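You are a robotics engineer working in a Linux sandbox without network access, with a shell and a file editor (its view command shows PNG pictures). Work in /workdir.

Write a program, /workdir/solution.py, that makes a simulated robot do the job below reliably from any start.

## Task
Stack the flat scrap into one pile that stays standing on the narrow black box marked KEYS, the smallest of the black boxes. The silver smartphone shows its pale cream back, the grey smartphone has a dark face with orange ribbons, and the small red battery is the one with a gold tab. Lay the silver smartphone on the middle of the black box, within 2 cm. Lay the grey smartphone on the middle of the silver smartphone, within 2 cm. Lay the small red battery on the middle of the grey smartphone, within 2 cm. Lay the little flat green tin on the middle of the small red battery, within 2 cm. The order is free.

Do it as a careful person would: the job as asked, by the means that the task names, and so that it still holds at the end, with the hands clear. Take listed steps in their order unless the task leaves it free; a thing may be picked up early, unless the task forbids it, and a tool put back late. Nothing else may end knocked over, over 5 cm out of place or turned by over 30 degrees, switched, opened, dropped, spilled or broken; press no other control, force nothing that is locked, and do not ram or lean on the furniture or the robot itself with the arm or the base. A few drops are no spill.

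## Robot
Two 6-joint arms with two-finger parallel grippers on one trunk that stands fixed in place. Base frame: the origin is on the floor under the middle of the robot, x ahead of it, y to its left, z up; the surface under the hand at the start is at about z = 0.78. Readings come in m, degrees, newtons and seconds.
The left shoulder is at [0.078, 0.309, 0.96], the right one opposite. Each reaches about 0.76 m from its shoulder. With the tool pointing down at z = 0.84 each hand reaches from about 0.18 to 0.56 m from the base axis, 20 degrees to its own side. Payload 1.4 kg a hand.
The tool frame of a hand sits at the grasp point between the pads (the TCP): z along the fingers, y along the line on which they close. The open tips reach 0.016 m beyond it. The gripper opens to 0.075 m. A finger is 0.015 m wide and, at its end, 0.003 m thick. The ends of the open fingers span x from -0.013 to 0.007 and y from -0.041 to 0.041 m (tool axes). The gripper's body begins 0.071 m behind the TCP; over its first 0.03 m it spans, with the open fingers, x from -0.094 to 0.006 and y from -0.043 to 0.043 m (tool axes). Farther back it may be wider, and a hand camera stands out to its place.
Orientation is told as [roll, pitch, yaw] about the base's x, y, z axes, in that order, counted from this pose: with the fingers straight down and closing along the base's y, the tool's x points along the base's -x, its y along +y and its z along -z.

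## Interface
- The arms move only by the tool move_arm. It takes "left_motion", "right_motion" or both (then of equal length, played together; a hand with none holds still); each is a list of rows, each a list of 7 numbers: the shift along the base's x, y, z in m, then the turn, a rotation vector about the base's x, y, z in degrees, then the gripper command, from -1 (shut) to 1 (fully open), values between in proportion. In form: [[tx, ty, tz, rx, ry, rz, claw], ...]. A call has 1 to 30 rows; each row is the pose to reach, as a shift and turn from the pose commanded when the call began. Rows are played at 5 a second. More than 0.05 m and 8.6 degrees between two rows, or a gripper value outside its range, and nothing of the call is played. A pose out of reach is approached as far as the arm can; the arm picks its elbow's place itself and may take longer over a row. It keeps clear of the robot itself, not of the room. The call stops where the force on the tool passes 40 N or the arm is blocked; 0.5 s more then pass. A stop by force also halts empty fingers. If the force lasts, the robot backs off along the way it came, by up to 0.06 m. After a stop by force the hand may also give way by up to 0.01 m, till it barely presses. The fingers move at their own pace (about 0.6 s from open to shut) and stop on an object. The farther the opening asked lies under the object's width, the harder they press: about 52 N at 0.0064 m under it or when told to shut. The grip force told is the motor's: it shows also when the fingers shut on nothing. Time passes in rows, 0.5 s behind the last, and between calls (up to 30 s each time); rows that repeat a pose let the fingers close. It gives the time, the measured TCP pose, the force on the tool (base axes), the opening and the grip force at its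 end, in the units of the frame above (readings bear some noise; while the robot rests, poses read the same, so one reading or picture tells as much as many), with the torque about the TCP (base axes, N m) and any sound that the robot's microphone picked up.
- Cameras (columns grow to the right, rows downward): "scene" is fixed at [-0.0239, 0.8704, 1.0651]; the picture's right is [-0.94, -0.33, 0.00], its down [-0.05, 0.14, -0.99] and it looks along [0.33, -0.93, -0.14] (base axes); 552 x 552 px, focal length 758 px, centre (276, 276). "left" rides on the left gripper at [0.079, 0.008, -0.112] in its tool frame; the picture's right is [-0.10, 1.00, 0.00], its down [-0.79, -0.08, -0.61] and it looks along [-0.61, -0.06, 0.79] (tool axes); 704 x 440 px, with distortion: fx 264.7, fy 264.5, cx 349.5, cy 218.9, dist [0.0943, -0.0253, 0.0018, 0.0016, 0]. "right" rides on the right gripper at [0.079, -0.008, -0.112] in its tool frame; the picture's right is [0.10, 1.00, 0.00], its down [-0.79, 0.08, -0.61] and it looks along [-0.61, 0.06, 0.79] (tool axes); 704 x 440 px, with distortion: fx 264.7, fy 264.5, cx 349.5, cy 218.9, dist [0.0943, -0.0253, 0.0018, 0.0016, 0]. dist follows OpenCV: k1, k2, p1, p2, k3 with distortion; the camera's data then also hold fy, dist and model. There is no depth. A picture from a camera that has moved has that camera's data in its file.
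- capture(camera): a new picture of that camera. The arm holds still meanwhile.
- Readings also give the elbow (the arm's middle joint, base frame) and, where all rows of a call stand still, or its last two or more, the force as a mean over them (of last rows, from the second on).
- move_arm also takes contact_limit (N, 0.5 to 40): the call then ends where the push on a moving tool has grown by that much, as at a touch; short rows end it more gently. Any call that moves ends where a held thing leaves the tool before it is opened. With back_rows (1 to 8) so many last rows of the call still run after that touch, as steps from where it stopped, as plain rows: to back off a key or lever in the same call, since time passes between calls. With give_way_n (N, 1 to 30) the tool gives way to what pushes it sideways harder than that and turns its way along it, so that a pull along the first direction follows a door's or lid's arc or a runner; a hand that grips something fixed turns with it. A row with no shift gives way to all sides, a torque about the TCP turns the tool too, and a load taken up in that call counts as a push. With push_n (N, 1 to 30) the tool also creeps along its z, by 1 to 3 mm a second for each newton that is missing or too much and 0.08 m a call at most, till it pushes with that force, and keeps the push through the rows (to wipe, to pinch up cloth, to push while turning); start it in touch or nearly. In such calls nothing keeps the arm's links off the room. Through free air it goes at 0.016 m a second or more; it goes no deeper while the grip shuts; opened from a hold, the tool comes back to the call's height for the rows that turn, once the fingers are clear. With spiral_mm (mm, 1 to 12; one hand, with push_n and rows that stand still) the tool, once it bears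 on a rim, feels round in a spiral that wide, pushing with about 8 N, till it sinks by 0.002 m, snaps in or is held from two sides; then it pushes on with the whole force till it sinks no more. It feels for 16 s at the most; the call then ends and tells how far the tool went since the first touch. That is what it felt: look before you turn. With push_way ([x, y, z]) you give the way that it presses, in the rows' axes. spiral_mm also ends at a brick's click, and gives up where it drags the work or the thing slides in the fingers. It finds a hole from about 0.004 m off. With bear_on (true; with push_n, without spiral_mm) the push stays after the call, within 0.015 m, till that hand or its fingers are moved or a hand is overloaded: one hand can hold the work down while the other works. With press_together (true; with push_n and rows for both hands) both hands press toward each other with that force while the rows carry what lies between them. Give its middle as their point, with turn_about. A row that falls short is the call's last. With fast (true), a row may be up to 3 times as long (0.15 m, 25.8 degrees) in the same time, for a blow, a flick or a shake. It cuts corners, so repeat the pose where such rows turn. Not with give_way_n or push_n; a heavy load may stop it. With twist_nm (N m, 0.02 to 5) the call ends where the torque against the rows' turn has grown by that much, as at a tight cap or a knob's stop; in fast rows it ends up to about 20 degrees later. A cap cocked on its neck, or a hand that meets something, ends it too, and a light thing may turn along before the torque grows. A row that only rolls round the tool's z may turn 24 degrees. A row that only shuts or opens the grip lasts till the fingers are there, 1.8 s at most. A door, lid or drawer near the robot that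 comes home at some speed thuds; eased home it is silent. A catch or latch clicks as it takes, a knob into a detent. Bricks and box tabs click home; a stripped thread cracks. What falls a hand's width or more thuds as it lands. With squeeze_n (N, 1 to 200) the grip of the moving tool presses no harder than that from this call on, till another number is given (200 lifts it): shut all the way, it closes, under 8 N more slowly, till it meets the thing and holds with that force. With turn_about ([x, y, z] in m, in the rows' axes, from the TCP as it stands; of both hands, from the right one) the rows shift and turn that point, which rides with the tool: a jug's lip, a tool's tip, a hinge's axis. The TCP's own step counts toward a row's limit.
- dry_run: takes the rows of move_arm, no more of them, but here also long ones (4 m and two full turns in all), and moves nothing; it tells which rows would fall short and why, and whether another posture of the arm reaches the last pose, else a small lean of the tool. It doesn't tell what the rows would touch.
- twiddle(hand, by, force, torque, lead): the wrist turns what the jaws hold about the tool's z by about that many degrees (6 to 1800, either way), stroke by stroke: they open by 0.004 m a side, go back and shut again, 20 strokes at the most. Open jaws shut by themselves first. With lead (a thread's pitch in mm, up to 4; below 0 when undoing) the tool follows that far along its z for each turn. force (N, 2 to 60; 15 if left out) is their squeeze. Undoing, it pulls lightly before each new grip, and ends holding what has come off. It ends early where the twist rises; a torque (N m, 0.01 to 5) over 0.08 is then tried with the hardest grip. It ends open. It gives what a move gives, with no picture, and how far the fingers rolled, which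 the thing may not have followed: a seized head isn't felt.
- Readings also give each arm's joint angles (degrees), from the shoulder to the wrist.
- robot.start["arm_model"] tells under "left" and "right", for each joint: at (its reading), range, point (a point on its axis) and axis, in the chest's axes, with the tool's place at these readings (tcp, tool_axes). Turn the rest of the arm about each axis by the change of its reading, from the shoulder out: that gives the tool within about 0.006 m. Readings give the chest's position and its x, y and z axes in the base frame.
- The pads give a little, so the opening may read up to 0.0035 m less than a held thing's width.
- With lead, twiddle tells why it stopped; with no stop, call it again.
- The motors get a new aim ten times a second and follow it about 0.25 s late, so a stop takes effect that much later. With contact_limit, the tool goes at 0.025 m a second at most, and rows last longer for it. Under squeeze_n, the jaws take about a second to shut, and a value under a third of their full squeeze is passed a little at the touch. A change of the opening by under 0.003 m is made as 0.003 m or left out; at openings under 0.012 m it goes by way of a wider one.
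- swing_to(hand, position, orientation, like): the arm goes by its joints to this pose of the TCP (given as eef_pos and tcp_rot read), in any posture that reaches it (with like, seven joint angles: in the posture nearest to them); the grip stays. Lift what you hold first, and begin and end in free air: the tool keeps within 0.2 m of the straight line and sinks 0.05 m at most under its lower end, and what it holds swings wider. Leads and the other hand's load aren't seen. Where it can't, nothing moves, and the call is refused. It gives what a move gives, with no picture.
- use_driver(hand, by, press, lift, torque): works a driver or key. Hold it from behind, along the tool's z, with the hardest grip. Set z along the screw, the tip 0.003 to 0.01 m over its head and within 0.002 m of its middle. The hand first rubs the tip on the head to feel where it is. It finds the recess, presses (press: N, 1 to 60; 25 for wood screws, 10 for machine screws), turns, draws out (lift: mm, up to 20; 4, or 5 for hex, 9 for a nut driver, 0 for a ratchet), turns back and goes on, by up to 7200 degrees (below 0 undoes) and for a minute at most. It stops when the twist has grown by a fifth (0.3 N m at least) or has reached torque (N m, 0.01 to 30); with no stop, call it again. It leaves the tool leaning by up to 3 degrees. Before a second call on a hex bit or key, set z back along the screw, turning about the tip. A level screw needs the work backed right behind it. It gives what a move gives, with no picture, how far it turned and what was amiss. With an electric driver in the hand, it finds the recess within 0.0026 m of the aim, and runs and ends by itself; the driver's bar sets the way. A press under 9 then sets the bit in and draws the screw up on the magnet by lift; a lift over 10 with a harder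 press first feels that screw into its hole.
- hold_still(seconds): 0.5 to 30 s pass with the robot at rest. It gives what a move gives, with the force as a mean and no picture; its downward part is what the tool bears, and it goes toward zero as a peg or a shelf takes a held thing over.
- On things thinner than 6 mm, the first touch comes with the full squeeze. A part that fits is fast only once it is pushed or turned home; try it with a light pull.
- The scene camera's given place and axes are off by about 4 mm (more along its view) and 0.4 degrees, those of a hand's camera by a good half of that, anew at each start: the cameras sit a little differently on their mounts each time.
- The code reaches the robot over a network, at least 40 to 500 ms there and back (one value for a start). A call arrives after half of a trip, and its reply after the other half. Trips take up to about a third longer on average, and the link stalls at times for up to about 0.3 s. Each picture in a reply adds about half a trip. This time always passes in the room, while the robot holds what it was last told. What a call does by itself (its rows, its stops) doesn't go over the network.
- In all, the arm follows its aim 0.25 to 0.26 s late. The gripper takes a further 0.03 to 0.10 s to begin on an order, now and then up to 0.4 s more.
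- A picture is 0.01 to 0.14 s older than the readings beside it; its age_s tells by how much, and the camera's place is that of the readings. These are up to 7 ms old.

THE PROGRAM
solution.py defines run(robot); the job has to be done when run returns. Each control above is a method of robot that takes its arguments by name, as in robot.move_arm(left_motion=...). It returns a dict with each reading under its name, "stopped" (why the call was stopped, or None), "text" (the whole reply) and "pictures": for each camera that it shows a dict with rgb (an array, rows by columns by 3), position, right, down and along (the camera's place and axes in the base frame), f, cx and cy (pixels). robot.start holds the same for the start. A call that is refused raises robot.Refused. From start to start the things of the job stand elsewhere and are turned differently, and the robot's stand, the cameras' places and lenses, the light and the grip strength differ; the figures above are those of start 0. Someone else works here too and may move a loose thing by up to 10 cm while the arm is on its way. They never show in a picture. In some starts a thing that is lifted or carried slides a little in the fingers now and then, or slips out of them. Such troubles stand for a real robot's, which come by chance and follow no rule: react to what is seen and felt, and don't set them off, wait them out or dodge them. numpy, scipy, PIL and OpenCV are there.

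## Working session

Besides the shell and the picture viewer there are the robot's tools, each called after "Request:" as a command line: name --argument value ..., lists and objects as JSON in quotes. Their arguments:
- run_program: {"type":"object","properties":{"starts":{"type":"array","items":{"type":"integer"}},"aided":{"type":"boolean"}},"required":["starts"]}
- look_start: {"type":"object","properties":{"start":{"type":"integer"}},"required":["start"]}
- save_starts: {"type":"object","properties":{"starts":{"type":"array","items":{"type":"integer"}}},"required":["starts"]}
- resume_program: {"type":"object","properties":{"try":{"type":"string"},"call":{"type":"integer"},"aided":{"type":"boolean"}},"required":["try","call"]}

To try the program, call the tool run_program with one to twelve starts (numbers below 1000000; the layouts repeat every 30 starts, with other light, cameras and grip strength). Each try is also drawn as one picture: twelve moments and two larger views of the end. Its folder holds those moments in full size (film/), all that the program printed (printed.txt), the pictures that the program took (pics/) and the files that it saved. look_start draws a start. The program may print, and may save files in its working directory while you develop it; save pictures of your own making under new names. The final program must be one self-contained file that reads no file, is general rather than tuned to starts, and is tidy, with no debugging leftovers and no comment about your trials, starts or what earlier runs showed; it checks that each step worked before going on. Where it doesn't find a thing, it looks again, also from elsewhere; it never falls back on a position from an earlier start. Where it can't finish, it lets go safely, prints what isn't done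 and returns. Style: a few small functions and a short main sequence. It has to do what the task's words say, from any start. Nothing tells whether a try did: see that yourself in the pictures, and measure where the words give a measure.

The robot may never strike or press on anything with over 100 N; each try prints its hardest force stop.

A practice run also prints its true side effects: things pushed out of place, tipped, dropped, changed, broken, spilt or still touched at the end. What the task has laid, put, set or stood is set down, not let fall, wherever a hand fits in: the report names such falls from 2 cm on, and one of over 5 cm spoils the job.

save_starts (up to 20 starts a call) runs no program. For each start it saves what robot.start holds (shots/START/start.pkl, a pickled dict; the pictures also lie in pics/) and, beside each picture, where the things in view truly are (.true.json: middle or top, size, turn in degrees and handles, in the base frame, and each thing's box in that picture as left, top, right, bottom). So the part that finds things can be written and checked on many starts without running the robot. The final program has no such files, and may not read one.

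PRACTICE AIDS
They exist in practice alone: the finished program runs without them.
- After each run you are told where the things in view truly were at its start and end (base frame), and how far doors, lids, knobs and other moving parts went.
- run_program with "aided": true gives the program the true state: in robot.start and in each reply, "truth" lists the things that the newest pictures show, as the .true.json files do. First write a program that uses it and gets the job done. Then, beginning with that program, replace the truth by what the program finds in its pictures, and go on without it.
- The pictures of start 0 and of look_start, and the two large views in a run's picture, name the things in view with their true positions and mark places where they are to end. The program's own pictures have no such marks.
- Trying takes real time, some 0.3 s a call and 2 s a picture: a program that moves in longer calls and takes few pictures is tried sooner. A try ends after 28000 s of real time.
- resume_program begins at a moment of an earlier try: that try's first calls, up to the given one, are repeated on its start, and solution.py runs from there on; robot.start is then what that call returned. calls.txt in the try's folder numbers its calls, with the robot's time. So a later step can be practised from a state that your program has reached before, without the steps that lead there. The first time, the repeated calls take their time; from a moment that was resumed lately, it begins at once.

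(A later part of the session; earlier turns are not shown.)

```bash
cd /workdir && sed -n 420,840p main.py
```

```text
        """Plays poses as steps from where the hand is now."""
        steps = [offset(pose, self.pose()) for pose in poses]
        rows = [[*s[:3], *np.degrees(s[3:]), 2 * self.opening / WIDE - 1] for s in steps]
        try:
            self.reply = self.robot.move_arm(**{self.name + "_motion": rows})
        except self.robot.Refused as refusal:
            raise Setback(f"a move was refused: {refusal}")
        if self.reply["stopped"]:
            raise Setback(f"the {self.name} arm stopped: {self.reply['stopped']}")
        if self.opening == 0 and self.gap() < 0.01:
            raise Setback(f"the {self.name} hand is empty")

    def rest(self):
        """Waits till the arm has stopped swaying."""
        for _ in range(8):
            before = self.pose()
            self.reply = self.robot.hold_still(seconds=0.5)
            if np.linalg.norm(offset(self.pose(), before)[:3]) < 0.0005:
                break

    def move(self, goal, pace):
        """Eases along a straight line, which is bent inward where it leaves the reach."""
        start, end = (np.r_[p[:3, 3], Rotation.from_matrix(p[:3, :3] @ DOWN).as_euler("ZYX", degrees=True) * [1, -1, 1]]
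                      for p in (self.pose(), goal))
        rows = np.pi / 2 * max(np.linalg.norm((end - start)[:3]) / pace, abs(end - start)[3:].sum() / 7)
        legs = int(rows / 28) + 1
        shares = np.sin(np.linspace(0, np.pi / 2, int(rows / legs) + 2)[1:]) ** 2
        for leg in range(legs):
            line = start + np.outer((leg + np.r_[shares, 1]) / legs, end - start)
            self.play([self.within_reach(hand_pose(p[:3], *p[3:])) for p in line])

    def settle(self, goal):
        """Moves to a pose and takes up what the soft joints leave over."""
        goal = self.within_reach(goal)
        for _ in range(4):
            self.move(goal, 0.012)
            rest = offset(goal, self.pose())
            if np.linalg.norm(rest[:3]) < 0.0015 and np.linalg.norm(rest[3:]) < 0.012:
                break

    def travel(self, goal, height, opening=None):
        """Goes up and over the goal, with the finger tips at least this high above the bench."""
        def aloft(pose):
            return raised(pose, max(0, height - tip_height(pose)))

        start = aloft(self.pose())
        for _ in range(3):
            if start[2, 3] - self.pose()[2, 3] > 0.005:
                self.move(start, 0.015)
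        self.opening = opening or self.opening
        if goal is not None:
            self.move(aloft(goal), 0.03)
        self.rest()

    def lower(self, goal, depth):
        """Sinks to this pose and up to depth beyond. If it comes to bear on something, it eases off and says so."""
        push = 0
        while (height := self.pose()[2, 3] - goal[2, 3]) > -depth:
            if push >= np.clip(0.004 + 2 * height, 0.004, 0.02) or push and self.reply[self.name + "_wrist_force"][2] > 7:
                self.play([raised(self.pose(), push)] * 2)
                return True
            step = np.clip(height / 2.5, 0.002, 0.006)
            free = height > 0.004 and not push
            self.play([raised(goal, height - step) if free else raised(self.pose(), -step)] * 2)
            push = push + step if self.pose()[2, 3] - goal[2, 3] > height - 0.3 * step else 0
        return False

    def lift(self, height):
        """Rises in steps so short that the joints' friction can't draw the hand sideways."""
        start = self.pose()
        for _ in range(20):
            risen = self.pose()[2, 3] - start[2, 3]
            if risen >= height:
                break
            self.play([raised(start, risen + np.clip(height, 0.0012, 0.004))] * 2)

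    def set_opening(self, opening):
        self.opening = opening
        self.play([self.pose()] * 6)

    def park(self):
        rest = hand_pose([0.28, 0.42 * self.side, 0.98])
        if apart(self.pose(), rest) > 0.05:
            self.travel(rest, 0.1)


# ---------------------------------------------------------------- planning

@dataclass
class Grip:
    name: str
    arm: Arm
    pose: np.ndarray  # of the hand, in the thing's frame
    width: float
    opening: float
    cost: float


def grips(name, arms):
    """The ways to pinch a thing at its middle, with the finger tips level with its underside."""
    length, width, depth = SIZE[name]
    turns = range(0, 360, 90 if length < 0.06 else 180)
    for arm, turn, lean, play in itertools.product(arms, turns, (0, 10, 20, 30), (0.022, 0.012)):
        hand = hand_pose([0, 0, 0], 0, lean)
        pose = level(0, 0, -depth, turn) @ frame([-0.005, 0, 0] - apply(hand, TIP)) @ hand
        across = length if turn % 180 else width
        yield Grip(name, arm, pose, across, across + play, lean / 20 + turn % 180 / 180 + 1.5 * (play < 0.02))


def blocks(things, but):
    """The other things as upright blocks: pose of the top, and half length and width."""
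    for name, pose in things.items():
        if name != but:
            yield pose, np.array(SIZE[name][:2]) / 2
            if name == "grey phone":
                yield pose @ level(-0.017, 0.012, 0.0145, -20), np.array([0.0045, 0.015])


def clearance(things, name, points):
    """How far points in a thing's frame keep from whatever stands higher than its underside."""
    pose = things[name]
    gaps = [np.linalg.norm(np.maximum(np.c_[abs(p[:, :2]) - half, p[:, 2]], 0), axis=1).min()
            for top, half in blocks(things, name) if top[2, 3] > pose[2, 3] - SIZE[name][2] + 0.003
            for p in [apply(inv(top) @ pose, points)]]
    return min(gaps, default=1)


def grip_cost(things, grip, least_room=0.002):
    """How awkward a grip is where its thing lies: infinite if the hand doesn't reach or fit."""
    strain = grip.arm.strain(raised(things[grip.name] @ grip.pose, 0.015))
    if strain > 1:
        return np.inf
    room = clearance(things, grip.name, apply(grip.pose, hand_points(grip.opening)))
    return np.inf if room < least_room else grip.cost + 3 * strain ** 2 + 500 * max(0.008 - room, 0)


def lies_on_pile(things, name, leeway):
    x, y, z = (inv(things[BELOW[name]]) @ things[name])[:3, 3]
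    return np.hypot(x, y) < leeway and abs(z - SIZE[name][2]) < 0.004 and things[name][2, 2] > 0.99


def piled(things):
    """The names of the things that lie on the pile, from the box up; the last one only if it is well centred."""
    names = list(itertools.takewhile(lambda n: n in things and (n == "box" or lies_on_pile(things, n, 0.019)), PILE))
    return names[:-1] if names[1:] and not lies_on_pile(things, names[-1], LEEWAY[names[-1]]) else names


def pile_goal(things, name, turn):
    return things[BELOW[name]] @ level(*SHIFT.get(name, (0, 0)), SIZE[name][2], turn)


def hems_in(things, name, ways):
    """Whether a pile that goes on from this thing would leave no room to take one of the later things."""
    for later in PILE[PILE.index(name) + 1:]:
        if later in things and apart(things[later], things[name]) < 0.13:
            if all(grip_cost(things, grip, 0.006) == np.inf for grip in ways[later]):
                return True
        things = things | {later: pile_goal(things, later, 0)}
    return False


def pile_goals(things, name, ways):
    """The poses that a thing can have on the pile, each with a cost that favours room and lying in line."""
    length, width, depth = SIZE[name]
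    underside = mesh(np.linspace(-length, length, 13) / 2, np.linspace(-width, width, 9) / 2, -depth).reshape(-1, 3)
    for turn in range(0, 360, 15):
        after = things | {name: pile_goal(things, name, turn)}
        room = clearance(after, name, underside)
        if room > 0.006 and not hems_in(after, name, ways):
            yield 2 * abs(np.sin(np.radians(turn))) + 300 * max(0.011 - room, 0), after[name]


def free_spots(things, name, front):
    """Poses on the open bench, clear of the other things and the pile, each with a cost that favours the middle."""
    def radius(n):
        return np.hypot(*SIZE["silver phone" if n == "box" else n][:2]) / 2

    spots = [level(front + x, y, BENCH + SIZE[name][2])
             for x in np.arange(0.015 + radius(name), 0.27 - radius(name), 0.02) for y in np.arange(-0.3, 0.25, 0.02)]
    spots = [spot for spot in spots
             if all(apart(spot, pose) > radius(name) + radius(n) + 0.01 for n, pose in things.items() if n != name)]
    spots = sorted(((10 * apart(spot, level(0.3, 0, 0)), spot) for spot in spots), key=first_item)
    return [(cost, spot @ level(0, 0, 0, turn)) for cost, spot in spots[:40:2] for turn in range(0, 360, 45)]


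def cheapest(options):
    """The option of least finite cost, or None."""
    return min((option for option in options if option[0] < np.inf), key=first_item, default=None)


def deliveries(things, ways, goals):
    """For each of the grips that can lay its thing at one of the goals: the cost, the grip and that goal."""
    goals = list(goals)
    best = (cheapest((cost + grip_cost(things | {grip.name: goal}, grip), grip, goal) for cost, goal in goals)
            for grip in ways)
    return [option for option in best if option]


def best_move(things, options):
    return cheapest((cost + grip_cost(things, grip), grip, goal) for cost, grip, goal in options)


def plan(things, name, ways, front):
    """The grip and goal of the next move: a thing to the pile, else to a spot on the way, else a neighbour aside."""
    def takeable(n):
        return [grip for grip in ways[n] if grip_cost(things, grip) < np.inf]

    def crowding(n):
        return min(apart(things[n], things[name]), apart(things[n], things["box"]))

    onward = deliveries(things, ways[name], pile_goals(things, name, ways))
    move = best_move(things, onward)
    if not move and onward:
        spots = [(cost + then[0], spot) for cost, spot in free_spots(things, name, front)
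                 if (then := best_move(things | {name: spot}, onward))]
        move = best_move(things, deliveries(things, takeable(name), spots))
    for other in sorted((n for n in PILE[PILE.index(name) + 1:] if n in things), key=crowding):
        if not move and crowding(other) < 0.13:
            move = best_move(things, deliveries(things, takeable(other), free_spots(things, other, front)))
    if not move:
        raise Setback(f"no way to move the {name}")
    return move[1:]


# ---------------------------------------------------------------- the job

class Job:
    def __init__(self, robot):
        self.arms = [Arm(robot, "right", -1), Arm(robot, "left", 1)]
        self.map, self.front = [], None
        self.ways = {name: list(grips(name, self.arms)) for name in PILE[1:]}
        self.things, self.last_seen, self.held = {}, {}, None

    def look(self, arm):
        view = arm.view()
        if len(align([view], self.map)):
            arm.error = offset(view.hand(), arm.read_pose())
        return view

    def survey(self, shift):
        """Looks over the bench with both hands' cameras, from places moved by shift, and finds the things."""
        views, readings = [], []
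        self.arms[1].park()
        for arm in self.arms:
            for x, y, z, lean in (0.28, 0.05, 0.97, 0), (0.45, 0.13, 0.96, 10), (0.29, 0.24, 0.98, 0):
                arm.travel(hand_pose([x + shift[0], (y + shift[1]) * arm.side, z], 0, lean), 0.1, WIDE)
                views.append(arm.view())
                readings.append(arm.read_pose())
            arm.park()
        specks = align(views, self.map)
        if len(specks) < 200:
            raise Setback("the bench isn't seen")
        if not self.map:
            self.map, self.front = views, np.percentile(specks[:, 0], 0.3)
        for arm, view, reading in zip(self.arms, views[::3], readings[::3]):
            arm.error = offset(view.hand(), reading)
        self.last_seen |= self.things
        self.things = self.find_all(views)

    def find_all(self, views):
        """Finds the things from the top of the pile down. What is hidden by others is taken to have stayed."""
        found = {}
        for count, name in reversed(list(enumerate(PILE, 1))):
            last = self.last_seen.get(name)
            near = [] if last is None else [pose for pose in found.values() if apart(pose, last) < 0.05]
            if any(pose[2, 3] > last[2, 3] + 0.003 for pose in near):
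                likeness, pose = fit(views, name, last)
                pose = pose if likeness > 0.6 else last
            else:
                pose = locate(views, name, last, {BENCH + SIZE[name][2], BENCH + sum(SIZE[n][2] for n in PILE[:count])})
            if pose is not None or near and name == "box":
                found[name] = last if pose is None else pose
        return found

    def confirm(self, view, name):
        """Sees whether a thing is still in its place, and notes where it is now."""
        last = self.things[name]
        pose = locate([view], name, last, [last[2, 3]])
        if pose is not None:
            self.things[name] = pose
        return pose is not None and not differ(pose, last)

    def pick(self, grip):
        name, arm = grip.name, grip.arm
        arm.travel(self.things[name] @ grip.pose, 0.075, grip.opening)
        for height in 0.035, 0.015, None:
            if not self.confirm(self.look(arm), name):
                raise Setback(f"the {name} has moved")
            if height:
                arm.settle(raised(self.things[name] @ grip.pose, height))
        self.straddle(arm, self.things[name] @ grip.pose)
        self.held = grip
        arm.set_opening(0)
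        likeness, pose = fit([self.look(arm)], name, self.things[name])
        if likeness < SEEN or abs(arm.gap() - grip.width + 0.001) > 0.004:
            self.let_go()
            raise Setback(f"the fingers missed the {name}")
        across = arm.pose()[:3, 1]
        arm.correct(across * (across @ (pose - arm.pose())[:3, 3]))
        self.held = replace(grip, pose=inv(pose) @ arm.pose())
        arm.lift(0.008)

    def straddle(self, arm, goal):
        """Lowers the open fingers beside a thing, till their tips are just clear of what it lies on."""
        if tip_height(goal) > 0.003:
            arm.lower(raised(goal, 0.0025), 0)
        elif not arm.lower(goal, 0.01):
            raise Setback("the fingers don't feel the bench")
        elif tip_height(arm.pose()) < 0.008:
            arm.correct(np.array([0, 0, -tip_height(arm.pose())]))
            arm.lift(0.0008)
        if arm.pose()[2, 3] > goal[2, 3] + 0.006:
            raise Setback("something is in the fingers' way")

    def watch_hold(self):
        """Takes a picture, notes how the held thing has slid in the fingers, and masks it in that picture."""
        name, arm = self.held.name, self.held.arm
        view = self.look(arm)
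        pose = locate([view], name, view.hand() @ inv(self.held.pose))
        if pose is None:
            raise Setback(f"the {name} has slid in the fingers")
        self.held = replace(self.held, pose=inv(pose) @ view.hand())
        view.hide(apply(pose, np.vstack([face for _, face in FACES[name]]) / 1000))
        return view

    def carry(self, hand):
        tops = [top[2, 3] for top, _ in blocks(self.things, self.held.name)]
        self.held.arm.travel(hand, max(tops, default=BENCH) - BENCH + 0.02)

    def aim(self):
        """The held thing's goal on the pile, after a fresh look at the pile from beside it."""
        name, arm, support = self.held.name, self.held.arm, BELOW[self.held.name]
        for side in 0, 1, 0, 1:
            options = deliveries(self.things, [self.held], pile_goals(self.things, name, self.ways))
            if not options:
                break
            hand, last = options[0][2] @ self.held.pose, self.things[support]
            asides = [level(*hand[:2, :3] @ [-0.03, y, 0], 0) @ hand for y in (-0.06, 0.06)]
            aside = sorted(asides, key=lambda p: apart(p, level(self.front + 0.12, arm.base[1], 0)))[side]
            self.carry(level(max(self.front + 0.03 - aside[0, 3], 0), 0, 0) @ aside)
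            if self.confirm(self.watch_hold(), support):
                return self.things[support] @ inv(last) @ options[0][2]
        raise Setback(f"the {support} isn't where the {name} can be laid on it")

    def place(self, goal):
        name, arm = self.held.name, self.held.arm
        self.carry(goal @ self.held.pose)
        for height in 0.02, 0.013:
            arm.settle(raised(goal @ self.held.pose, height))
            self.watch_hold()
        hand = goal @ self.held.pose
        if not arm.lower(hand, 0.005) or arm.pose()[2, 3] > hand[2, 3] + 0.007:
            raise Setback(f"the {name} doesn't come to rest at the right height")
        self.things[name] = goal
        self.let_go()
        if not self.confirm(self.look(arm), name):
            raise Setback(f"the {name} has not stayed where it was laid")

    def let_go(self):
        """Opens the hand, with the finger tips raised just enough not to drag what is under them, and leaves."""
        arm = self.held.arm
        arm.lift(0.0008)
        arm.set_opening(min(arm.gap() + 0.014, WIDE))
        self.held = None
        arm.lift(0.008)
        arm.travel(None, tip_height(arm.pose()) + 0.03)

    def put_down(self):
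        """Lays whatever is still in a hand on a free spot of the bench, or else where it came from."""
        if not self.held:
            return
        name, arm = self.held.name, self.held.arm
        arm.rest()
        if arm.gap() < 0.01:
            self.held, arm.opening = None, 0.004
            return
        spots = deliveries(self.things, [self.held], free_spots(self.things, name, self.front))
        goal = spots[0][2] if spots else self.things[name]
        self.carry(goal @ self.held.pose)
        self.look(arm)
        arm.lower(goal @ self.held.pose, 0.03)
        self.things[name] = goal
        self.let_go()

    def missing(self):
        return PILE[len(piled(self.things)):]

    def build(self):
        """Moves things till the pile is whole."""
        for _ in range(10):
            if not self.missing():
                return
            name = self.missing()[0]
            if name not in self.things:
                raise Setback(f"the {name} isn't seen")
            grip, goal = plan(self.things, name, self.ways, self.front)
            grip.cost += 0.5  # so that a grip which keeps failing gives way to others
            for arm in self.arms:
                if arm is not grip.arm:
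                    arm.park()
            self.pick(grip)
            self.place(self.aim() if goal[2, 3] > BENCH + SIZE["box"][2] else goal)


def run(robot):
    job = Job(robot)
    for shift in [(0, 0), (0, 0), (-0.03, 0.04), (0.02, -0.04)] * 4:
        try:
            job.put_down()
            job.survey(shift)
            if not job.missing():
                print("The pile stands.")
                return
            job.build()
        except Setback as setback:
            print(f"Setback: {setback}.")
    for step in job.put_down, job.put_down, *(arm.park for arm in job.arms):
        with contextlib.suppress(Setback):
            step()
    print("Not done: the pile is unchecked or lacks these things:", *job.missing(), sep="\n  ")
```

```bash
cd /workdir && cat tail.py lg.sh plantest.py gtest.py data.py vw.py; ls; ls runs 2>/dev/null | tail -20
```

```text
# ======== development logging ========
import pickle as _pk, time as _tm, sys as _sys, builtins as _bi
np.set_printoptions(precision=1, suppress=True, linewidth=200)
_U = np.array([1e3] * 3 + [57.3] * 3)
_S = {'n': 0, 'views': [], 'truth': {}}
_F = open('log.txt', 'w')
def _log(*a): _bi.print(*a, file=_F, flush=True)
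def print(*a, **k): _bi.print(f"#{_S['n']}", *[str(x)[:110] for x in a], **k); _log('!!!', *a)
def _p6(T):
    return np.r_[T[:3, 3] * 1e3, Rotation.from_matrix(T[:3, :3]).as_euler('ZYX', degrees=True)]
def _who(k=2):
    f = _sys._getframe(k); o = []
    while f and len(o) < 3:
        if not f.f_code.co_name.startswith(('_', '<')): o.append(f.f_code.co_name)
        f = f.f_back
    return '<'.join(o)
_play = Arm.play
def _lplay(self, poses, **o):
    b = self.pose()
    try: _play(self, poses, **o)
    finally:
        r = self.reply
        _log(f"  #{_S['n']} t{r['clock']} {self.name[0]} {_who()} n{len(poses)} ask{offset(poses[-1], b)[:3]*1e3} got{offset(self.pose(), b)[:3]*1e3} rot{offset(self.pose(), poses[-1])[3:]*57.3} z{tip_height(self.pose())*1e3:.1f} F{r[self.name+'_wrist_force']} o{r[self.name+'_opening']} g{r[self.name+'_gripper_force']}", *[f'{k}:{v}' for k, v in r.items() if 'sound' in k or 'heard' in k], *([r['text'][:400]] if r['stopped'] else []))
Arm.play = _lplay
_rest = Arm.rest
def _lrest(self):
    b = self.pose(); c = _S['n']; _rest(self); k = _S['n'] - c
    if np.linalg.norm(offset(self.pose(), b)[:3]) > 0.0005: _log('  REST', k, offset(self.pose(), b) * _U)
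Arm.rest = _lrest
_view = Arm.view
def _lview(self):
    v = _view(self); v.n = _S['n']; v.arm = self.name; v.free0 = v.free.copy(); v.gap = self.gap(); _S['views'].append(v); return v
Arm.view = _lview
_corr = Arm.correct
def _lcorr(self, shift):
    _corr(self, shift); _log('CORRECT', self.name, shift * 1e3, '->', self.mount[:3, 3] * 1e3)
Arm.correct = _lcorr
_align = align
def align(views, fixed=()):
    b = [v.hand() for v in views]; out = _align(views, fixed)
    if len(views) == 1: _log(f"LOOK #{views[0].n} specks {len(out)} change{offset(views[0].hand(), b[0])*_U} err{offset(views[0].hand(), views[0].read @ views[0].mount)*_U} tipz {tip_height(views[0].hand())*1e3:.1f}")
    else: _log('SURVEY', len(out), 'front', np.percentile(out[:, 0], 0.3).round(3))
    return out
_fit = fit
def fit(views, name, pose, ways=LYING):
    s, T = _fit(views, name, pose, ways)
    if _sys._getframe(1).f_code.co_name != '<genexpr>':
        _log(f"  FIT {_who()} {name} s={s:.2f} own{offset(inv(pose) @ T, np.eye(4))*_U} at{_p6(T)}")
        views[0].__dict__.setdefault('fits', []).append((name, pose, T, s, _who()))
    elif s > 0.4: _log(f"    guess {name} s={s:.2f} at{_p6(T)}")
    return s, T
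_fa = Job.find_all
def _lfa(self, views):
    f = _fa(self, views)
    for n in PILE: _log('FOUND', n, _p6(f[n]) if n in f else None)
    return f
Job.find_all = _lfa
_plan = plan
def plan(things, name, *a):
    t = _tm.process_time(); g, goal = _plan(things, name, *a)
    _log('PLAN', g.name, g.arm.name, Rotation.from_matrix(g.pose[:3, :3] @ DOWN).as_euler('ZYX', degrees=True), 'open', round(g.opening, 3), 'strain', round(g.arm.strain(things[g.name] @ g.pose), 2), round(g.arm.strain(goal @ g.pose), 2), 'to', _p6(goal), 'cpu', round(_tm.process_time() - t, 1))
    if goal[2, 3] < 0.8: print('via bench:', g.name)
    return g, goal
class _Proxy:
    def __init__(s, r): s.r = r; s.start = r.start; s.Refused = r.Refused
    def __getattr__(s, k):
        def f(**a):
            _S['n'] += 1; return getattr(s.r, k)(**a)
        return f
_run = run
def run(robot):
    try: _run(_Proxy(robot))
    finally:
        _log('CPU', _tm.process_time(), 'calls', _S['n'], 'pictures', len(_S['views']))
        _pk.dump([{**{k: x for k, x in v.__dict__.items() if k not in ('picture', 'free', 'free0', 'marks', 'rays')}, 'picture': {**v.picture, 'rgb': cv2.imencode('.png', v.picture['rgb'])[1]}, 'free': cv2.imencode('.png', v.free0)[1]} for v in _S['views']], open('views.pkl', 'wb'))
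#!/bin/bash
# lg.sh run from to : log lines between call numbers
awk -v a=$2 -v b=$3 '{ if (match($0,/#[0-9]+/)) n=substr($0,RSTART+1,RLENGTH-1)+0; if (n>=a && n<=b) print }' runs/$1/log.txt | sed -e 's/<build<run//; s/<build//; s/  */ /g; s/\[ /[/g' | cut -c1-${4:-170}
import sys,time,pickle,numpy as np, main as M, kin
from multiprocessing import Pool
class R: pass
NAMES={'box':'box','silver phone':'silver','grey phone':'grey','battery':'battery','tin':'tin'}
def one(s):
    r=R(); r.start=pickle.load(open(f'shots/{s%30}/start.pkl','rb'))
    job=M.Job(r); th=kin.things(s%30)
    things={n:M.level(*th[k]['centre'][:2],M.BENCH+M.SIZE[n][2],th[k]['yaw']) for n,k in NAMES.items()}
    front=things['grey phone'][0,3]-0.085
    rng=np.random.default_rng(s)
    if s>=30:
        for a in job.arms: a.error=np.r_[rng.normal(0,0.005,3),rng.normal(0,0.04,3)]
    out=[]; t=time.time()
    for _ in range(10):
        k=len(M.piled(things))
        if k==5: break
        try: g,goal=M.plan(things,M.PILE[k],job.ways,front)
        except M.Setback as e: out.append('FAIL '+str(e)); break
        e=M.Rotation.from_matrix(g.pose[:3,:3]@M.DOWN).as_euler('ZYX',degrees=True).round().astype(int)
        rel=np.degrees(M.offset(goal,things[M.BELOW[g.name]])[5])
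        out.append(f"{g.name[:3]} {g.arm.name[0]} {e[0]},{-e[1]}{' narrow' if g.opening-g.width<0.02 else ''} c{M.grip_cost(things,g):.1f} "+(f"t{rel:.0f}" if goal[2,3]>0.8 else f"SPOT{goal[:2,3].round(2)}"))
        things[g.name]=goal
    return f"{s}: "+' | '.join(out)+f" {time.time()-t:.0f}s"
if __name__=='__main__':
    with Pool(2) as p:
        for l in p.map(one,range(int(sys.argv[1]),int(sys.argv[2]))): print(l)
import vw,main as M,numpy as np,cv2,glob,re,pickle,os,sys
from main import *
from multiprocessing import Pool
def load():
    S=[]
    for d in sorted(glob.glob('runs/0*_start*')):
        if not os.path.exists(d+'/views.pkl') or d[5:8]<'009': continue
        L=open(d+'/log.txt').read(); V=vw.loadviews(d)[:6]
        T={}
        for n in PILE:
            m=re.search(rf'FOUND {n} \[(.*?)\]',L); x=np.array(m[1].split(),float); T[n]=level(x[0]/1e3,x[1]/1e3,BENCH+SIZE[n][2],x[3])
        for v in V: v.__dict__.pop('marks',None)
        S.append((d[5:],V,T,float(re.search(r'front (\S+)',L)[1])))
    return S
S=load()
def scores(views,name,z,front,fine,coarse,pw,reg):
    grid = mesh(np.arange(front, front+0.42, 0.002), np.arange(-0.42, 0.42, 0.002), z)
    total, weights = np.zeros(grid.shape, np.float32), np.full(grid.shape[:2], 1e-6, np.float32)
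    for view in views:
        rgb, seen = view.sample(grid)
        weight = seen / np.linalg.norm(grid - view.pose[:3, 3], axis=2) ** pw
        total += contrast(rgb, seen, fine, coarse) * weight[..., None]
        weights += weight
    top = total / weights[..., None]
    half = np.full(2, 2 * int(np.hypot(*SIZE[name][:2]) * 250 + 4))
    out = []
    for yaw in range(0, 360, 10):
        rgb, area = paint(moved(level(0, 0, 0, yaw), FACES[name]), np.array([0, 0, 1e4]), half)
        model, area = (contrast(rgb, np.ones_like(area), 2*fine, 2*coarse) * area[..., None])[::2, ::2], area[::2, ::2]
        match = sum(cv2.filter2D(top[..., c], -1, model[..., c],borderType=cv2.BORDER_CONSTANT) for c in range(3))
        energy = cv2.filter2D((top ** 2).sum(2) + reg, -1, area.astype(np.float32))
        out.append(match / np.linalg.norm(model) / np.sqrt(energy))
    return grid,np.max(out,0)
def one(a):
    name,p=a; r=[]
    for d,V,T,front in S:
        g,s=scores(V,name,T[name][2,3],front,*p)
        dist=np.linalg.norm(g[...,:2]-T[name][:2,3],axis=2)
        r.append((s[dist<0.008].max(),s[dist>0.03].max()))
    r=np.array(r); q=r[:,0]/r[:,1]
    return f'{name} {p} true {r[:,0].min():.2f}/{r[:,0].mean():.2f} false {r[:,1].max():.2f}/{r[:,1].mean():.2f} ratio {np.sort(q)[:4].round(2)} {S[q.argmin()][0]}'
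if __name__=='__main__':
    with Pool(2) as p:
        for l in p.imap(one,eval(sys.argv[1])): print(l,flush=True)
import glob,numpy as np,main as M,vw
def cases(name,dirs):
    """(run, view, pose, who): single-view cases with a trusted start pose."""
    out=[]
    for d in dirs:
        rel=None
        for v in vw.loadviews(d):
            for n,p0,T,s,w in getattr(v,'fits',[]):
                if n!=name or 'find_all' in w: continue
                if w.startswith('pick'): rel=M.inv(v.pose)@T
                if w.startswith('watch'): T=v.pose@rel
                if s>0.45: out.append((d[5:],v,T,w.split('<')[0]+'<'+w.split('<')[-1]))
                break
    return out
import pickle, numpy as np, cv2, main as M
def loadviews(d):
    out=[]
    for x in pickle.load(open(d+'/views.pkl','rb')):
        v=M.View.__new__(M.View); v.__dict__.update(x)
        v.picture={**x['picture'],'rgb':cv2.imdecode(x['picture']['rgb'],1)}; v.free=cv2.imdecode(x['free'],0)
        out.append(v)
    return out
def sheet(d,ns,out,crop=(202,20,502,300),scale=1.5,cols=3,marks=False):
    V={v.n:v for v in loadviews(d)}; ims=[]
    for n in ns:
        v=V[n]; im=v.picture['rgb'][...,::-1].copy()
        x0,y0,x1,y1=crop; im=cv2.resize(im[y0:y1,x0:x1],None,fx=scale,fy=scale,interpolation=cv2.INTER_CUBIC)
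        if marks:
            for name,p0,T,s,w in getattr(v,'fits',[]):
                if w.startswith('find'): continue
                l,wd,h=M.SIZE[name]
                P=v.project(M.apply(T,M.outline(l*1e3,wd*1e3,1)/1000))
                cv2.polylines(im,[((P-[x0,y0]+.5)*scale*16).astype(np.int32)],True,(255,255,0),1,cv2.LINE_AA,4)
        cv2.putText(im,str(n),(4,18),0,0.6,(0,255,255),2); ims.append(im)
    while len(ims)%cols: ims.append(ims[0]*0)
    cv2.imwrite(out,np.vstack([np.hstack(ims[i:i+cols]) for i in range(0,len(ims),cols)]))
arch.py
crop.py
crops.py
crops2.py
data.py
det.py
fing.py
gtest.py
kin.py
lg.sh
loc.py
log.txt
main.py
main_v1.py
main_v2.py
main_v3.py
pics
plantest.py
prep.py
runs
shots
solution.py
start0
summ.py
tail.py
tune_grey.py
viz
vw.py
006_start9
007_start0
008_start0
009_start1
009_start27
009_start3
010_start33
010_start42
010_start43
010_start49
010_start50
010_start56
011_start31
011_start32
011_start35
011_start36
011_start37
011_start46
011_start52
011_start55
```

```bash
cd /workdir && grep -n -E "FOUND|PLAN|!!!|SURVEY|CORRECT" runs/011_start35/log.txt | sed -e 's/  */ /g' | cut -c1-170
```

```text
9:SURVEY 6161 front 0.295
22:FOUND box None
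23:FOUND silver phone [430.2 178.1 788. -89.7 0. 0. ]
24:FOUND grey phone [ 373.3 -217.8 789.5 -90.2 0. 0. ]
25:FOUND battery [474.4 24.2 785. -90.6 0. 0. ]
26:FOUND tin [ 439.7 -166. 786. 145.4 0. 0. ]
27:!!! Setback: the box isn't seen.
36:SURVEY 25216 front 0.28
42:FOUND box None
43:FOUND silver phone [430.2 178.2 788. -89.6 0. 0. ]
44:FOUND grey phone [ 373.2 -217.9 789.5 -90.3 0. 0. ]
45:FOUND battery [474.4 24.2 785. -90.5 0. 0. ]
46:FOUND tin [ 439.7 -166.1 786. 145.7 0. 0. ]
47:!!! Setback: the box isn't seen.
56:SURVEY 22820 front 0.294
62:FOUND box None
63:FOUND silver phone [430. 178.1 788. -89.6 0. 0. ]
64:FOUND grey phone [ 373.2 -217.9 789.5 -89.8 0. 0. ]
65:FOUND battery [474.5 24.2 785. -90.7 0. 0. ]
66:FOUND tin [ 439.7 -166.1 786. 145.8 0. 0. ]
67:!!! Setback: the box isn't seen.
76:SURVEY 25455 front 0.294
83:FOUND box [ 497.1 -103.4 800. -35.5 0. 0. ]
84:FOUND silver phone [430.2 178.1 788. -89.6 0. 0. ]
85:FOUND grey phone [ 373.1 -218. 789.5 -90.1 0. 0. ]
86:FOUND battery [474.5 24.3 785. -90.7 0. 0. ]
87:FOUND tin [ 439.7 -166.1 786. 145.6 0. 0. ]
88:PLAN silver phone left [ 0. -30. 0.] open 0.074 strain 0 0.78 to [ 497.1 -103.4 808. -35.5 0. 0. ] cpu 0.1
108:CORRECT left [ 0. 0. -0.5] -> [ 1.1 -6.6 138.6]
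119:CORRECT left [ 0.4 -0. -0. ] -> [ 1.5 -6.6 138.6]
167:PLAN grey phone right [180. 0. 0.] open 0.072 strain 0 0.19 to [ 497.3 -104.2 817.5 -50.2 0. 0. ] cpu 0.1
190:CORRECT right [ 0. 0. -2.2] -> [ 0.7 -5.8 139.2]
203:CORRECT right [-0.3 -0. 0. ] -> [ 1. -5.8 139.2]
247:PLAN battery right [ 90. -20. 0.] open 0.066 strain 0.32 0.07 to [ 503.5 -116.6 822.5 9.8 0. 0. ] cpu 0.1
267:CORRECT right [0. 0. 0.6] -> [ 1. -5.2 138.9]
279:CORRECT right [-0. -0.5 -0. ] -> [ 0.5 -5.3 138.9]
331:PLAN tin right [180. 0. 0.] open 0.043 strain 0 0.15 to [ 502.8 -116.9 828.5 100. 0. 0. ] cpu 0.1
357:CORRECT right [ 0. 0. -0.1] -> [ 0.5 -5.3 138.9]
367:CORRECT right [ 0.1 0.1 -0. ] -> [ 0.6 -5.3 138.9]
423:SURVEY 23605 front 0.293
432:FOUND box [ 497.4 -103.3 800. -35.5 0. 0. ]
433:FOUND silver phone [ 497.3 -105.1 808. -35.1 0. 0. ]
434:FOUND grey phone [ 498.6 -106.4 817.5 -50.1 0. 0. ]
435:FOUND battery [ 503.2 -117.1 822.5 10.2 0. 0. ]
436:FOUND tin [ 505.2 -117.9 828.5 95.6 0. 0. ]
437:!!! The pile stands.
```

```bash
cd /workdir && grep -n -E "FOUND|PLAN|!!!|SURVEY|CORRECT" runs/011_start36/log.txt | sed -e 's/  */ /g' | cut -c1-170 | head -40; ls runs/011_start35
```

```text
10:SURVEY 5262 front 0.241
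24:FOUND box [403.8 -74.1 800. 5.5 0. 0. ]
25:FOUND silver phone [344.1 242.5 788. -91.1 0. 0. ]
26:FOUND grey phone [ 317.6 -115.9 789.5 -91.4 0. 0. ]
27:FOUND battery [325. 159.5 785. -91.8 0. 0. ]
28:FOUND tin [ 477.8 -105.1 786. 8.9 0. 0. ]
29:PLAN silver phone left [0. 0. 0.] open 0.074 strain 0 0.69 to [ 403.8 -74.1 808. -159.5 0. 0. ] cpu 0.1
51:CORRECT left [0. 0. 0.5] -> [ -0.4 -6.7 137. ]
61:CORRECT left [ 1.1 -0. -0. ] -> [ 0.7 -6.8 136.9]
105:PLAN grey phone right [180. -20. 0.] open 0.072 strain 0 0 to [ 406.3 -74.1 817.5 -158.1 0. 0. ] cpu 0.1
127:CORRECT right [ 0. 0. -0.6] -> [ 1. -5.5 137.2]
137:CORRECT right [ 0.1 -0. -0. ] -> [ 0.9 -5.6 137.2]
177:PLAN battery right [-90. 0. 0.] open 0.066 strain 0.92 0 to [392.9 -77. 822.5 82.3 0. 0. ] cpu 0.1
185:!!! Setback: a move was refused: row 1 steps farther than a row can; nothing moved.
187:!!! Setback: a move was refused: row 1 steps farther than a row can; nothing moved.
189:!!! Setback: a move was refused: row 1 steps farther than a row can; nothing moved.
191:!!! Setback: a move was refused: row 1 steps farther than a row can; nothing moved.
193:!!! Setback: a move was refused: row 1 steps farther than a row can; nothing moved.
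195:!!! Setback: a move was refused: row 1 steps farther than a row can; nothing moved.
197:!!! Setback: a move was refused: row 1 steps farther than a row can; nothing moved.
199:!!! Setback: a move was refused: row 1 steps farther than a row can; nothing moved.
201:!!! Setback: a move was refused: row 1 steps farther than a row can; nothing moved.
203:!!! Setback: a move was refused: row 1 steps farther than a row can; nothing moved.
205:!!! Setback: a move was refused: row 1 steps farther than a row can; nothing moved.
207:!!! Setback: a move was refused: row 1 steps farther than a row can; nothing moved.
209:!!! Setback: a move was refused: row 1 steps farther than a row can; nothing moved.
211:!!! Setback: a move was refused: row 1 steps farther than a row can; nothing moved.
213:!!! Setback: a move was refused: row 1 steps farther than a row can; nothing moved.
215:!!! Setback: a move was refused: row 1 steps farther than a row can; nothing moved.
217:!!! Not done: the pile is unchecked or lacks these things: battery tin
calls.txt
film
film.png
log.txt
pics
printed.txt
solution.py
views.pkl
```

```bash
cd /workdir && ./lg.sh 011_start35 60 125 210 | cut -c1-200
```

```text
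 #62 t148.1 l move<travel<survey n12 ask[-158.1 113.9 18.9] got[-152. 113.2 17.1] rot[-0.1 -0.4 -0.2] z182.2 F[2.3, -1.6, 1.4] o0.075 g0.1
 #65 t153.0 l move<travel<park n9 ask[13.9 140.7 1.8] got[9.9 142.2 2.7] rot[-0.1 0.1 -0.1] z185.0 F[-3.0, -1.9, -2.4] o0.075 g0.1
SURVEY 22820 front 0.294
 FIT locate<find_all<survey tin s=0.83 own[0. 0. 0. 0. 0. 0.1] at[439.7 -166.1 786. 145.8 0. 0. ]
 FIT locate<find_all<survey battery s=0.84 own[-0. 0.1 0. 0. 0. -0.3] at[474.5 24.2 785. -90.7 0. 0. ]
 FIT locate<find_all<survey grey phone s=0.76 own[-0.1 0. 0. 0. 0. 0.5] at[373.2 -217.9 789.5 -89.8 0. 0. ]
 FIT locate<find_all<survey silver phone s=0.82 own[0.1 -0.1 0. 0. 0. -0.1] at[430. 178.1 788. -89.6 0. 0. ]
 FIT locate<find_all<survey box s=0.25 own[0.6 -0.6 -2.3 -4.2 -0. -0.3] at[264.1 58.4 797.7 90.3 -0. -4.2]
FOUND box None
FOUND silver phone [430. 178.1 788. -89.6 0. 0. ]
FOUND grey phone [373.2 -217.9 789.5 -89.8 0. 0. ]
FOUND battery [474.5 24.2 785. -90.7 0. 0. ]
FOUND tin [439.7 -166.1 786. 145.8 0. 0. ]
!!! Setback: the box isn't seen.
 #67 t165.8 r move<travel<survey n23 ask[24.7 409.8 -9.3] got[27.7 407.4 -6.2] rot[0.6 -0.2 0.3] z177.1 F[-2.3, -3.1, -2.2] o0.075 g0.1
 #70 t171.2 r move<travel<survey n11 ask[165.2 -78.5 -13.1] got[162.2 -76. -11.7] rot[1.1 0.2 0.1] z164.5 F[-7.0, -3.1, -2.2] o0.075 g0.1
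 #73 t176.7 r move<travel<survey n12 ask[-155.3 -111.5 18.6] got[-151. -111.2 12.7] rot[-1.3 0.1 -0.3] z178.2 F[3.1, 1.3, -0.3] o0.075 g0.1
 #76 t182.6 r move<travel<park n13 ask[-34.2 -220.3 5.9] got[-37.7 -221.2 8. ] rot[-0.1 -0.1 -0. ] z186.1 F[-3.2, 1.6, -1.7] o0.075 g0.0
 #78 t189.5 l move<travel<survey n23 ask[24.7 -411.9 -11.1] got[26. -410.7 -10.6] rot[-0.6 -0.1 -0.2] z174.5 F[-3.0, 4.1, -1.8] o0.075 g0.0
 #81 t194.9 l move<travel<survey n11 ask[165.1 80.7 -10.6] got[165.1 76.7 -9.2] rot[0.6 0.2 0.6] z164.5 F[1.0, -1.1, 1.1] o0.075 g0.0
 #84 t200.5 l move<travel<survey n12 ask[-156.4 112.2 18.6] got[-154.4 114.4 14.4] rot[0.1 -0.2 -0.3] z179.8 F[3.0, -2.1, 1.6] o0.075 g0.0
 #87 t206.4 l move<travel<park n13 ask[-32. 217.7 4.2] got[-36.7 218.1 5.8] rot[0.3 -0.1 0.3] z185.6 F[-1.2, -1.2, 0.3] o0.075 g0.1
SURVEY 25455 front 0.294
 FIT locate<find_all<survey tin s=0.86 own[0. -0. 0. 0. 0. -0.2] at[439.7 -166.1 786. 145.6 0. 0. ]
 FIT locate<find_all<survey battery s=0.83 own[-0. 0. 0. 0. 0. 0.1] at[474.5 24.3 785. -90.7 0. 0. ]
 FIT locate<find_all<survey grey phone s=0.80 own[0.1 -0.1 0. 0. 0. -0.3] at[373.1 -218. 789.5 -90.1 0. 0. ]
 FIT locate<find_all<survey silver phone s=0.87 own[-0. 0.1 0. 0. 0. 0. ] at[430.2 178.1 788. -89.6 0. 0. ]
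 guess box s=0.66 at[497.1 -103.4 800. -35.5 0. 0. ]
 FIT locate<find_all<survey box s=0.66 own[0.2 0.1 -0.4 -1.6 0.8 -0. ] at[497.3 -103.5 799.6 -35.5 0.8 -1.6]
FOUND box [497.1 -103.4 800. -35.5 0. 0. ]
FOUND silver phone [430.2 178.1 788. -89.6 0. 0. ]
FOUND grey phone [373.1 -218. 789.5 -90.1 0. 0. ]
FOUND battery [474.5 24.3 785. -90.7 0. 0. ]
FOUND tin [439.7 -166.1 786. 145.6 0. 0. ]
PLAN silver phone left [0. -30. 0.] open 0.074 strain 0 0.78 to [497.1 -103.4 808. -35.5 0. 0. ] cpu 0.1
 #89 t221.4 l move<travel<pick n29 ask[153.3 -235. -108.4] got[154.7 -232.5 -108. ] rot[0.7 -2.3 0.6] z75.4 F[-6.2, 0.8, -0.2] o0.075 g0.0
LOOK #91 specks 1340 change[-4.5 2.7 4. -0.6 1.2 -0.5] err[0.1 5.3 2.8 -1.1 0.5 2.3] tipz 79.7
 FIT locate<confirm<pick silver phone s=0.90 own[-0.8 0.6 0. 0. 0. -0.6] at[430.8 179. 788. -90.2 0. 0. ]
 #92 t226.1 l move<settle<pick n7 ask[3.8 -3.9 -44.7] got[4.7 -4.9 -42.8] rot[-0.3 -0.1 0. ] z36.9 F[-5.6, 0.2, 1.2] o0.075 g0.0
 #93 t227.4 l move<settle<pick n2 ask[-0.9 1. -1.9] got[0.2 0.2 -0.1] rot[-0.3 -0.2 -0.2] z36.8 F[-1.0, 0.2, 1.7] o0.075 g0.1
 #94 t228.7 l move<settle<pick n2 ask[-1.1 0.8 -1.8] got[-0.3 0.1 -1.2] rot[-0.1 -0.2 -0.2] z35.6 F[0.9, 0.4, 1.2] o0.075 g0.2
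LOOK #95 specks 906 change[-0. 0.6 0.3 -0. 0.1 0. ] err[0.1 5.9 3.1 -1.1 0.5 2.3] tipz 35.8
 FIT locate<confirm<pick silver phone s=0.80 own[-0.3 0.1 0. 0. 0. -0. ] at[430.9 179.3 788. -90.3 0. 0. ]
 #96 t231.3 l move<settle<pick n4 ask[-0.7 0.4 -20.8] got[-0.8 0. -20.3] rot[-0. 0.3 -0.1] z15.5 F[-1.1, -0.2, 1.3] o0.075 g0.0
LOOK #97 specks 706 change[-0. 0.1 -0.9 0.1 -0. 0. ] err[0.1 6.1 2.2 -1.1 0.5 2.4] tipz 14.6
 FIT locate<confirm<pick silver phone s=0.73 own[-0.4 -0. 0. 0. 0. -0.1] at[430.8 179.7 788. -90.3 0. 0. ]
 #98 t233.8 l lower<straddle<pick n2 ask[0.1 0.7 -5.8] got[-0.4 0.4 -6.4] rot[0.1 -0.2 0.1] z8.2 F[0.4, -0.5, 0.3] o0.075 g0.0
 #99 t235.0 l lower<straddle<pick n2 ask[0.5 0.3 -3.3] got[0.7 0. -2.8] rot[0.1 -0.2 0.1] z5.4 F[0.3, -0.1, 1.6] o0.075 g0.1
 #100 t236.3 l lower<straddle<pick n2 ask[-0.2 0.3 -2.2] got[-1.7 1.3 -4.2] rot[0.1 0.5 0.2] z1.2 F[-1.3, 0.3, 0.7] o0.075 g0.0
 #101 t237.6 l lower<straddle<pick n2 ask[0. 0. -2.] got[0.1 0.2 -0.9] rot[0. 0. 0.] z0.3 F[-2.0, -0.1, 1.3] o0.075 g0.0
 #102 t239.0 l lower<straddle<pick n2 ask[0. 0. -2.] got[-0.1 -0.3 -0.1] rot[-0. -0. -0.1] z0.2 F[-0.3, 0.9, 3.8] o0.075 g0.1
 #103 t240.3 l lower<straddle<pick n2 ask[0. 0. -2.] got[0. -0.1 -0.1] rot[0. 0. 0.] z0.1 F[-3.9, 0.7, 3.6] o0.075 g0.0
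 #104 t241.6 l lower<straddle<pick n2 ask[0. 0. -2.] got[0. -0.1 0. ] rot[0. 0. 0.] z0.1 F[-1.6, -0.3, 5.6] o0.0747 g0.0
 #105 t243.0 l lower<straddle<pick n2 ask[0. 0. 6.] got[0. 0.2 0.4] rot[0. 0. 0.] z0.5 F[-1.1, 0.1, 1.1] o0.075 g0.2
CORRECT left [0. 0. -0.5] -> [1.1 -6.6 138.6]
 #106 t244.3 l lift<straddle<pick n2 ask[0. 0. 1.2] got[0. 0. 0.] rot[-0. 0.1 -0. ] z0.0 F[-3.3, 0.5, 0.5] o0.075 g0.1
 #107 t245.6 l lift<straddle<pick n2 ask[0. 0. 1.2] got[0. 0. 0.] rot[-0. 0.1 -0. ] z0.0 F[-3.4, 1.2, 2.0] o0.075 g0.1
 #108 t247.0 l lift<straddle<pick n2 ask[0. 0. 1.2] got[-0.1 0. 0.1] rot[-0. 0.1 -0. ] z0.1 F[-1.9, 0.2, 0.7] o0.075 g0.1
 #109 t248.3 l lift<straddle<pick n2 ask[0.1 0. 1.2] got[0.2 0.2 -0.1] rot[0. 0.1 0.1] z0.0 F[-0.5, -0.4, 0.4] o0.075 g0.0
 #110 t249.6 l lift<straddle<pick n2 ask[-0.1 -0.2 1.2] got[-0.4 -0.5 0.3] rot[-0. 0.1 -0. ] z0.3 F[0.1, -0.1, -0.1] o0.075 g0.0
 #111 t250.9 l lift<straddle<pick n2 ask[0.3 0.3 1.2] got[-0.9 0. 0.3] rot[0.1 0.3 -0.1] z0.6 F[2.4, 0.0, -1.6] o0.075 g0.1
 #112 t252.2 l lift<straddle<pick n2 ask[1.2 0.3 1.2] got[0.4 1. 0.3] rot[0.1 0.4 0. ] z0.9 F[-1.4, -0.6, -1.1] o0.075 g0.1
 #113 t254.6 l set_opening<pick n6 ask[0. 0. 0.] got[0.4 0.2 0.1] rot[0. -0.1 0. ] z1.0 F[-0.1, 0.0, 0.2] o0.051 g52.1
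LOOK #114 specks 632 change[-0.5 -1.9 0.9 -0. 0. -0.3] err[-0.5 4.2 2.5 -1.1 0.5 2.1] tipz 1.9
 FIT pick silver phone s=0.51 own[-0. -2.2 0. 0. 0. 1.1] at[428.7 179.8 788. -89.2 0. 0. ]
CORRECT left [0.4 -0. -0. ] -> [1.5 -6.6 138.6]
 #115 t256.9 l lift<pick n2 ask[0. 0. 4.] got[-0.6 0.3 0.3] rot[0. 0.1 0.1] z2.2 F[0.3, -0.4, -1.7] o0.051 g52.0
 #116 t258.3 l lift<pick n2 ask[0.6 -0.3 4. ] got[-3.4 0.3 0.6] rot[0.1 0.9 0. ] z2.8 F[-0.2, -0.6, -1.6] o0.051 g51.6
 #117 t259.6 l lift<pick n2 ask[4. -0.6 4. ] got[2.7 -0.5 4.5] rot[0. 0.2 0. ] z7.3 F[-0.3, -0.1, -3.1] o0.051 g52.1
 #118 t260.9 l lift<pick n2 ask[1.3 -0.1 4. ] got[2.4 -0.4 3.6] rot[0.2 -0.4 -0.1] z10.8 F[-0.1, 0.8, -3.5] o0.051 g51.9
 #119 t262.8 l move<travel<carry n5 ask[0. 0. 33.2] got[1. -0.1 32.9] rot[-0. -0.1 0. ] z43.7 F[0.6, -0.5, -2.8] o0.051 g52.1
 #120 t266.9 l move<travel<carry n16 ask[103.2 -241.9 0.2] got[108. -239.9 9. ] rot[1.1 0.5 -0.2] z52.7 F[1.2, 0.1, -1.1] o0.051 g52.0
LOOK #122 specks 1018 change[4.9 1.5 -3.4 -0.3 -0.2 -0.2] err[4.8 5.7 -0.8 -1.4 0.4 1.9] tipz 49.0
 FIT locate<watch_hold<aim silver phone s=0.68 own[0. -0.9 0. 0. 0. -1.4] at[548.5 -57. 835. -37.3 0.8 0.5]
 FIT locate<watch_hold<aim silver phone s=0.72 own[-0.2 -0.3 -0.3 0.6 -0.7 0.4] at[548.2 -57.1 834.8 -36.9 0.1 1.1]
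 FIT locate<confirm<aim box s=0.74 own[0.2 0.2 0. 0. 0. -0. ] at[497.4 -103.3 800. -35.5 0. 0. ]
 #123 t271.3 l move<travel<carry n5 ask[-51.3 -46.3 -5. ] got[-53.6 -44.5 -17. ] rot[0.7 1.1 -0.3] z32.0 F[4.7, -3.8, -1.9] o0.051 g52.1
 #125 t274.3 l move<settle<place n3 ask[2.3 -1.8 9.9] got[1.3 -1. 6.1] rot[0.5 0.3 0. ] z38.1 F[6.8, -6.2, -2.1] o0.051 g52.5
```

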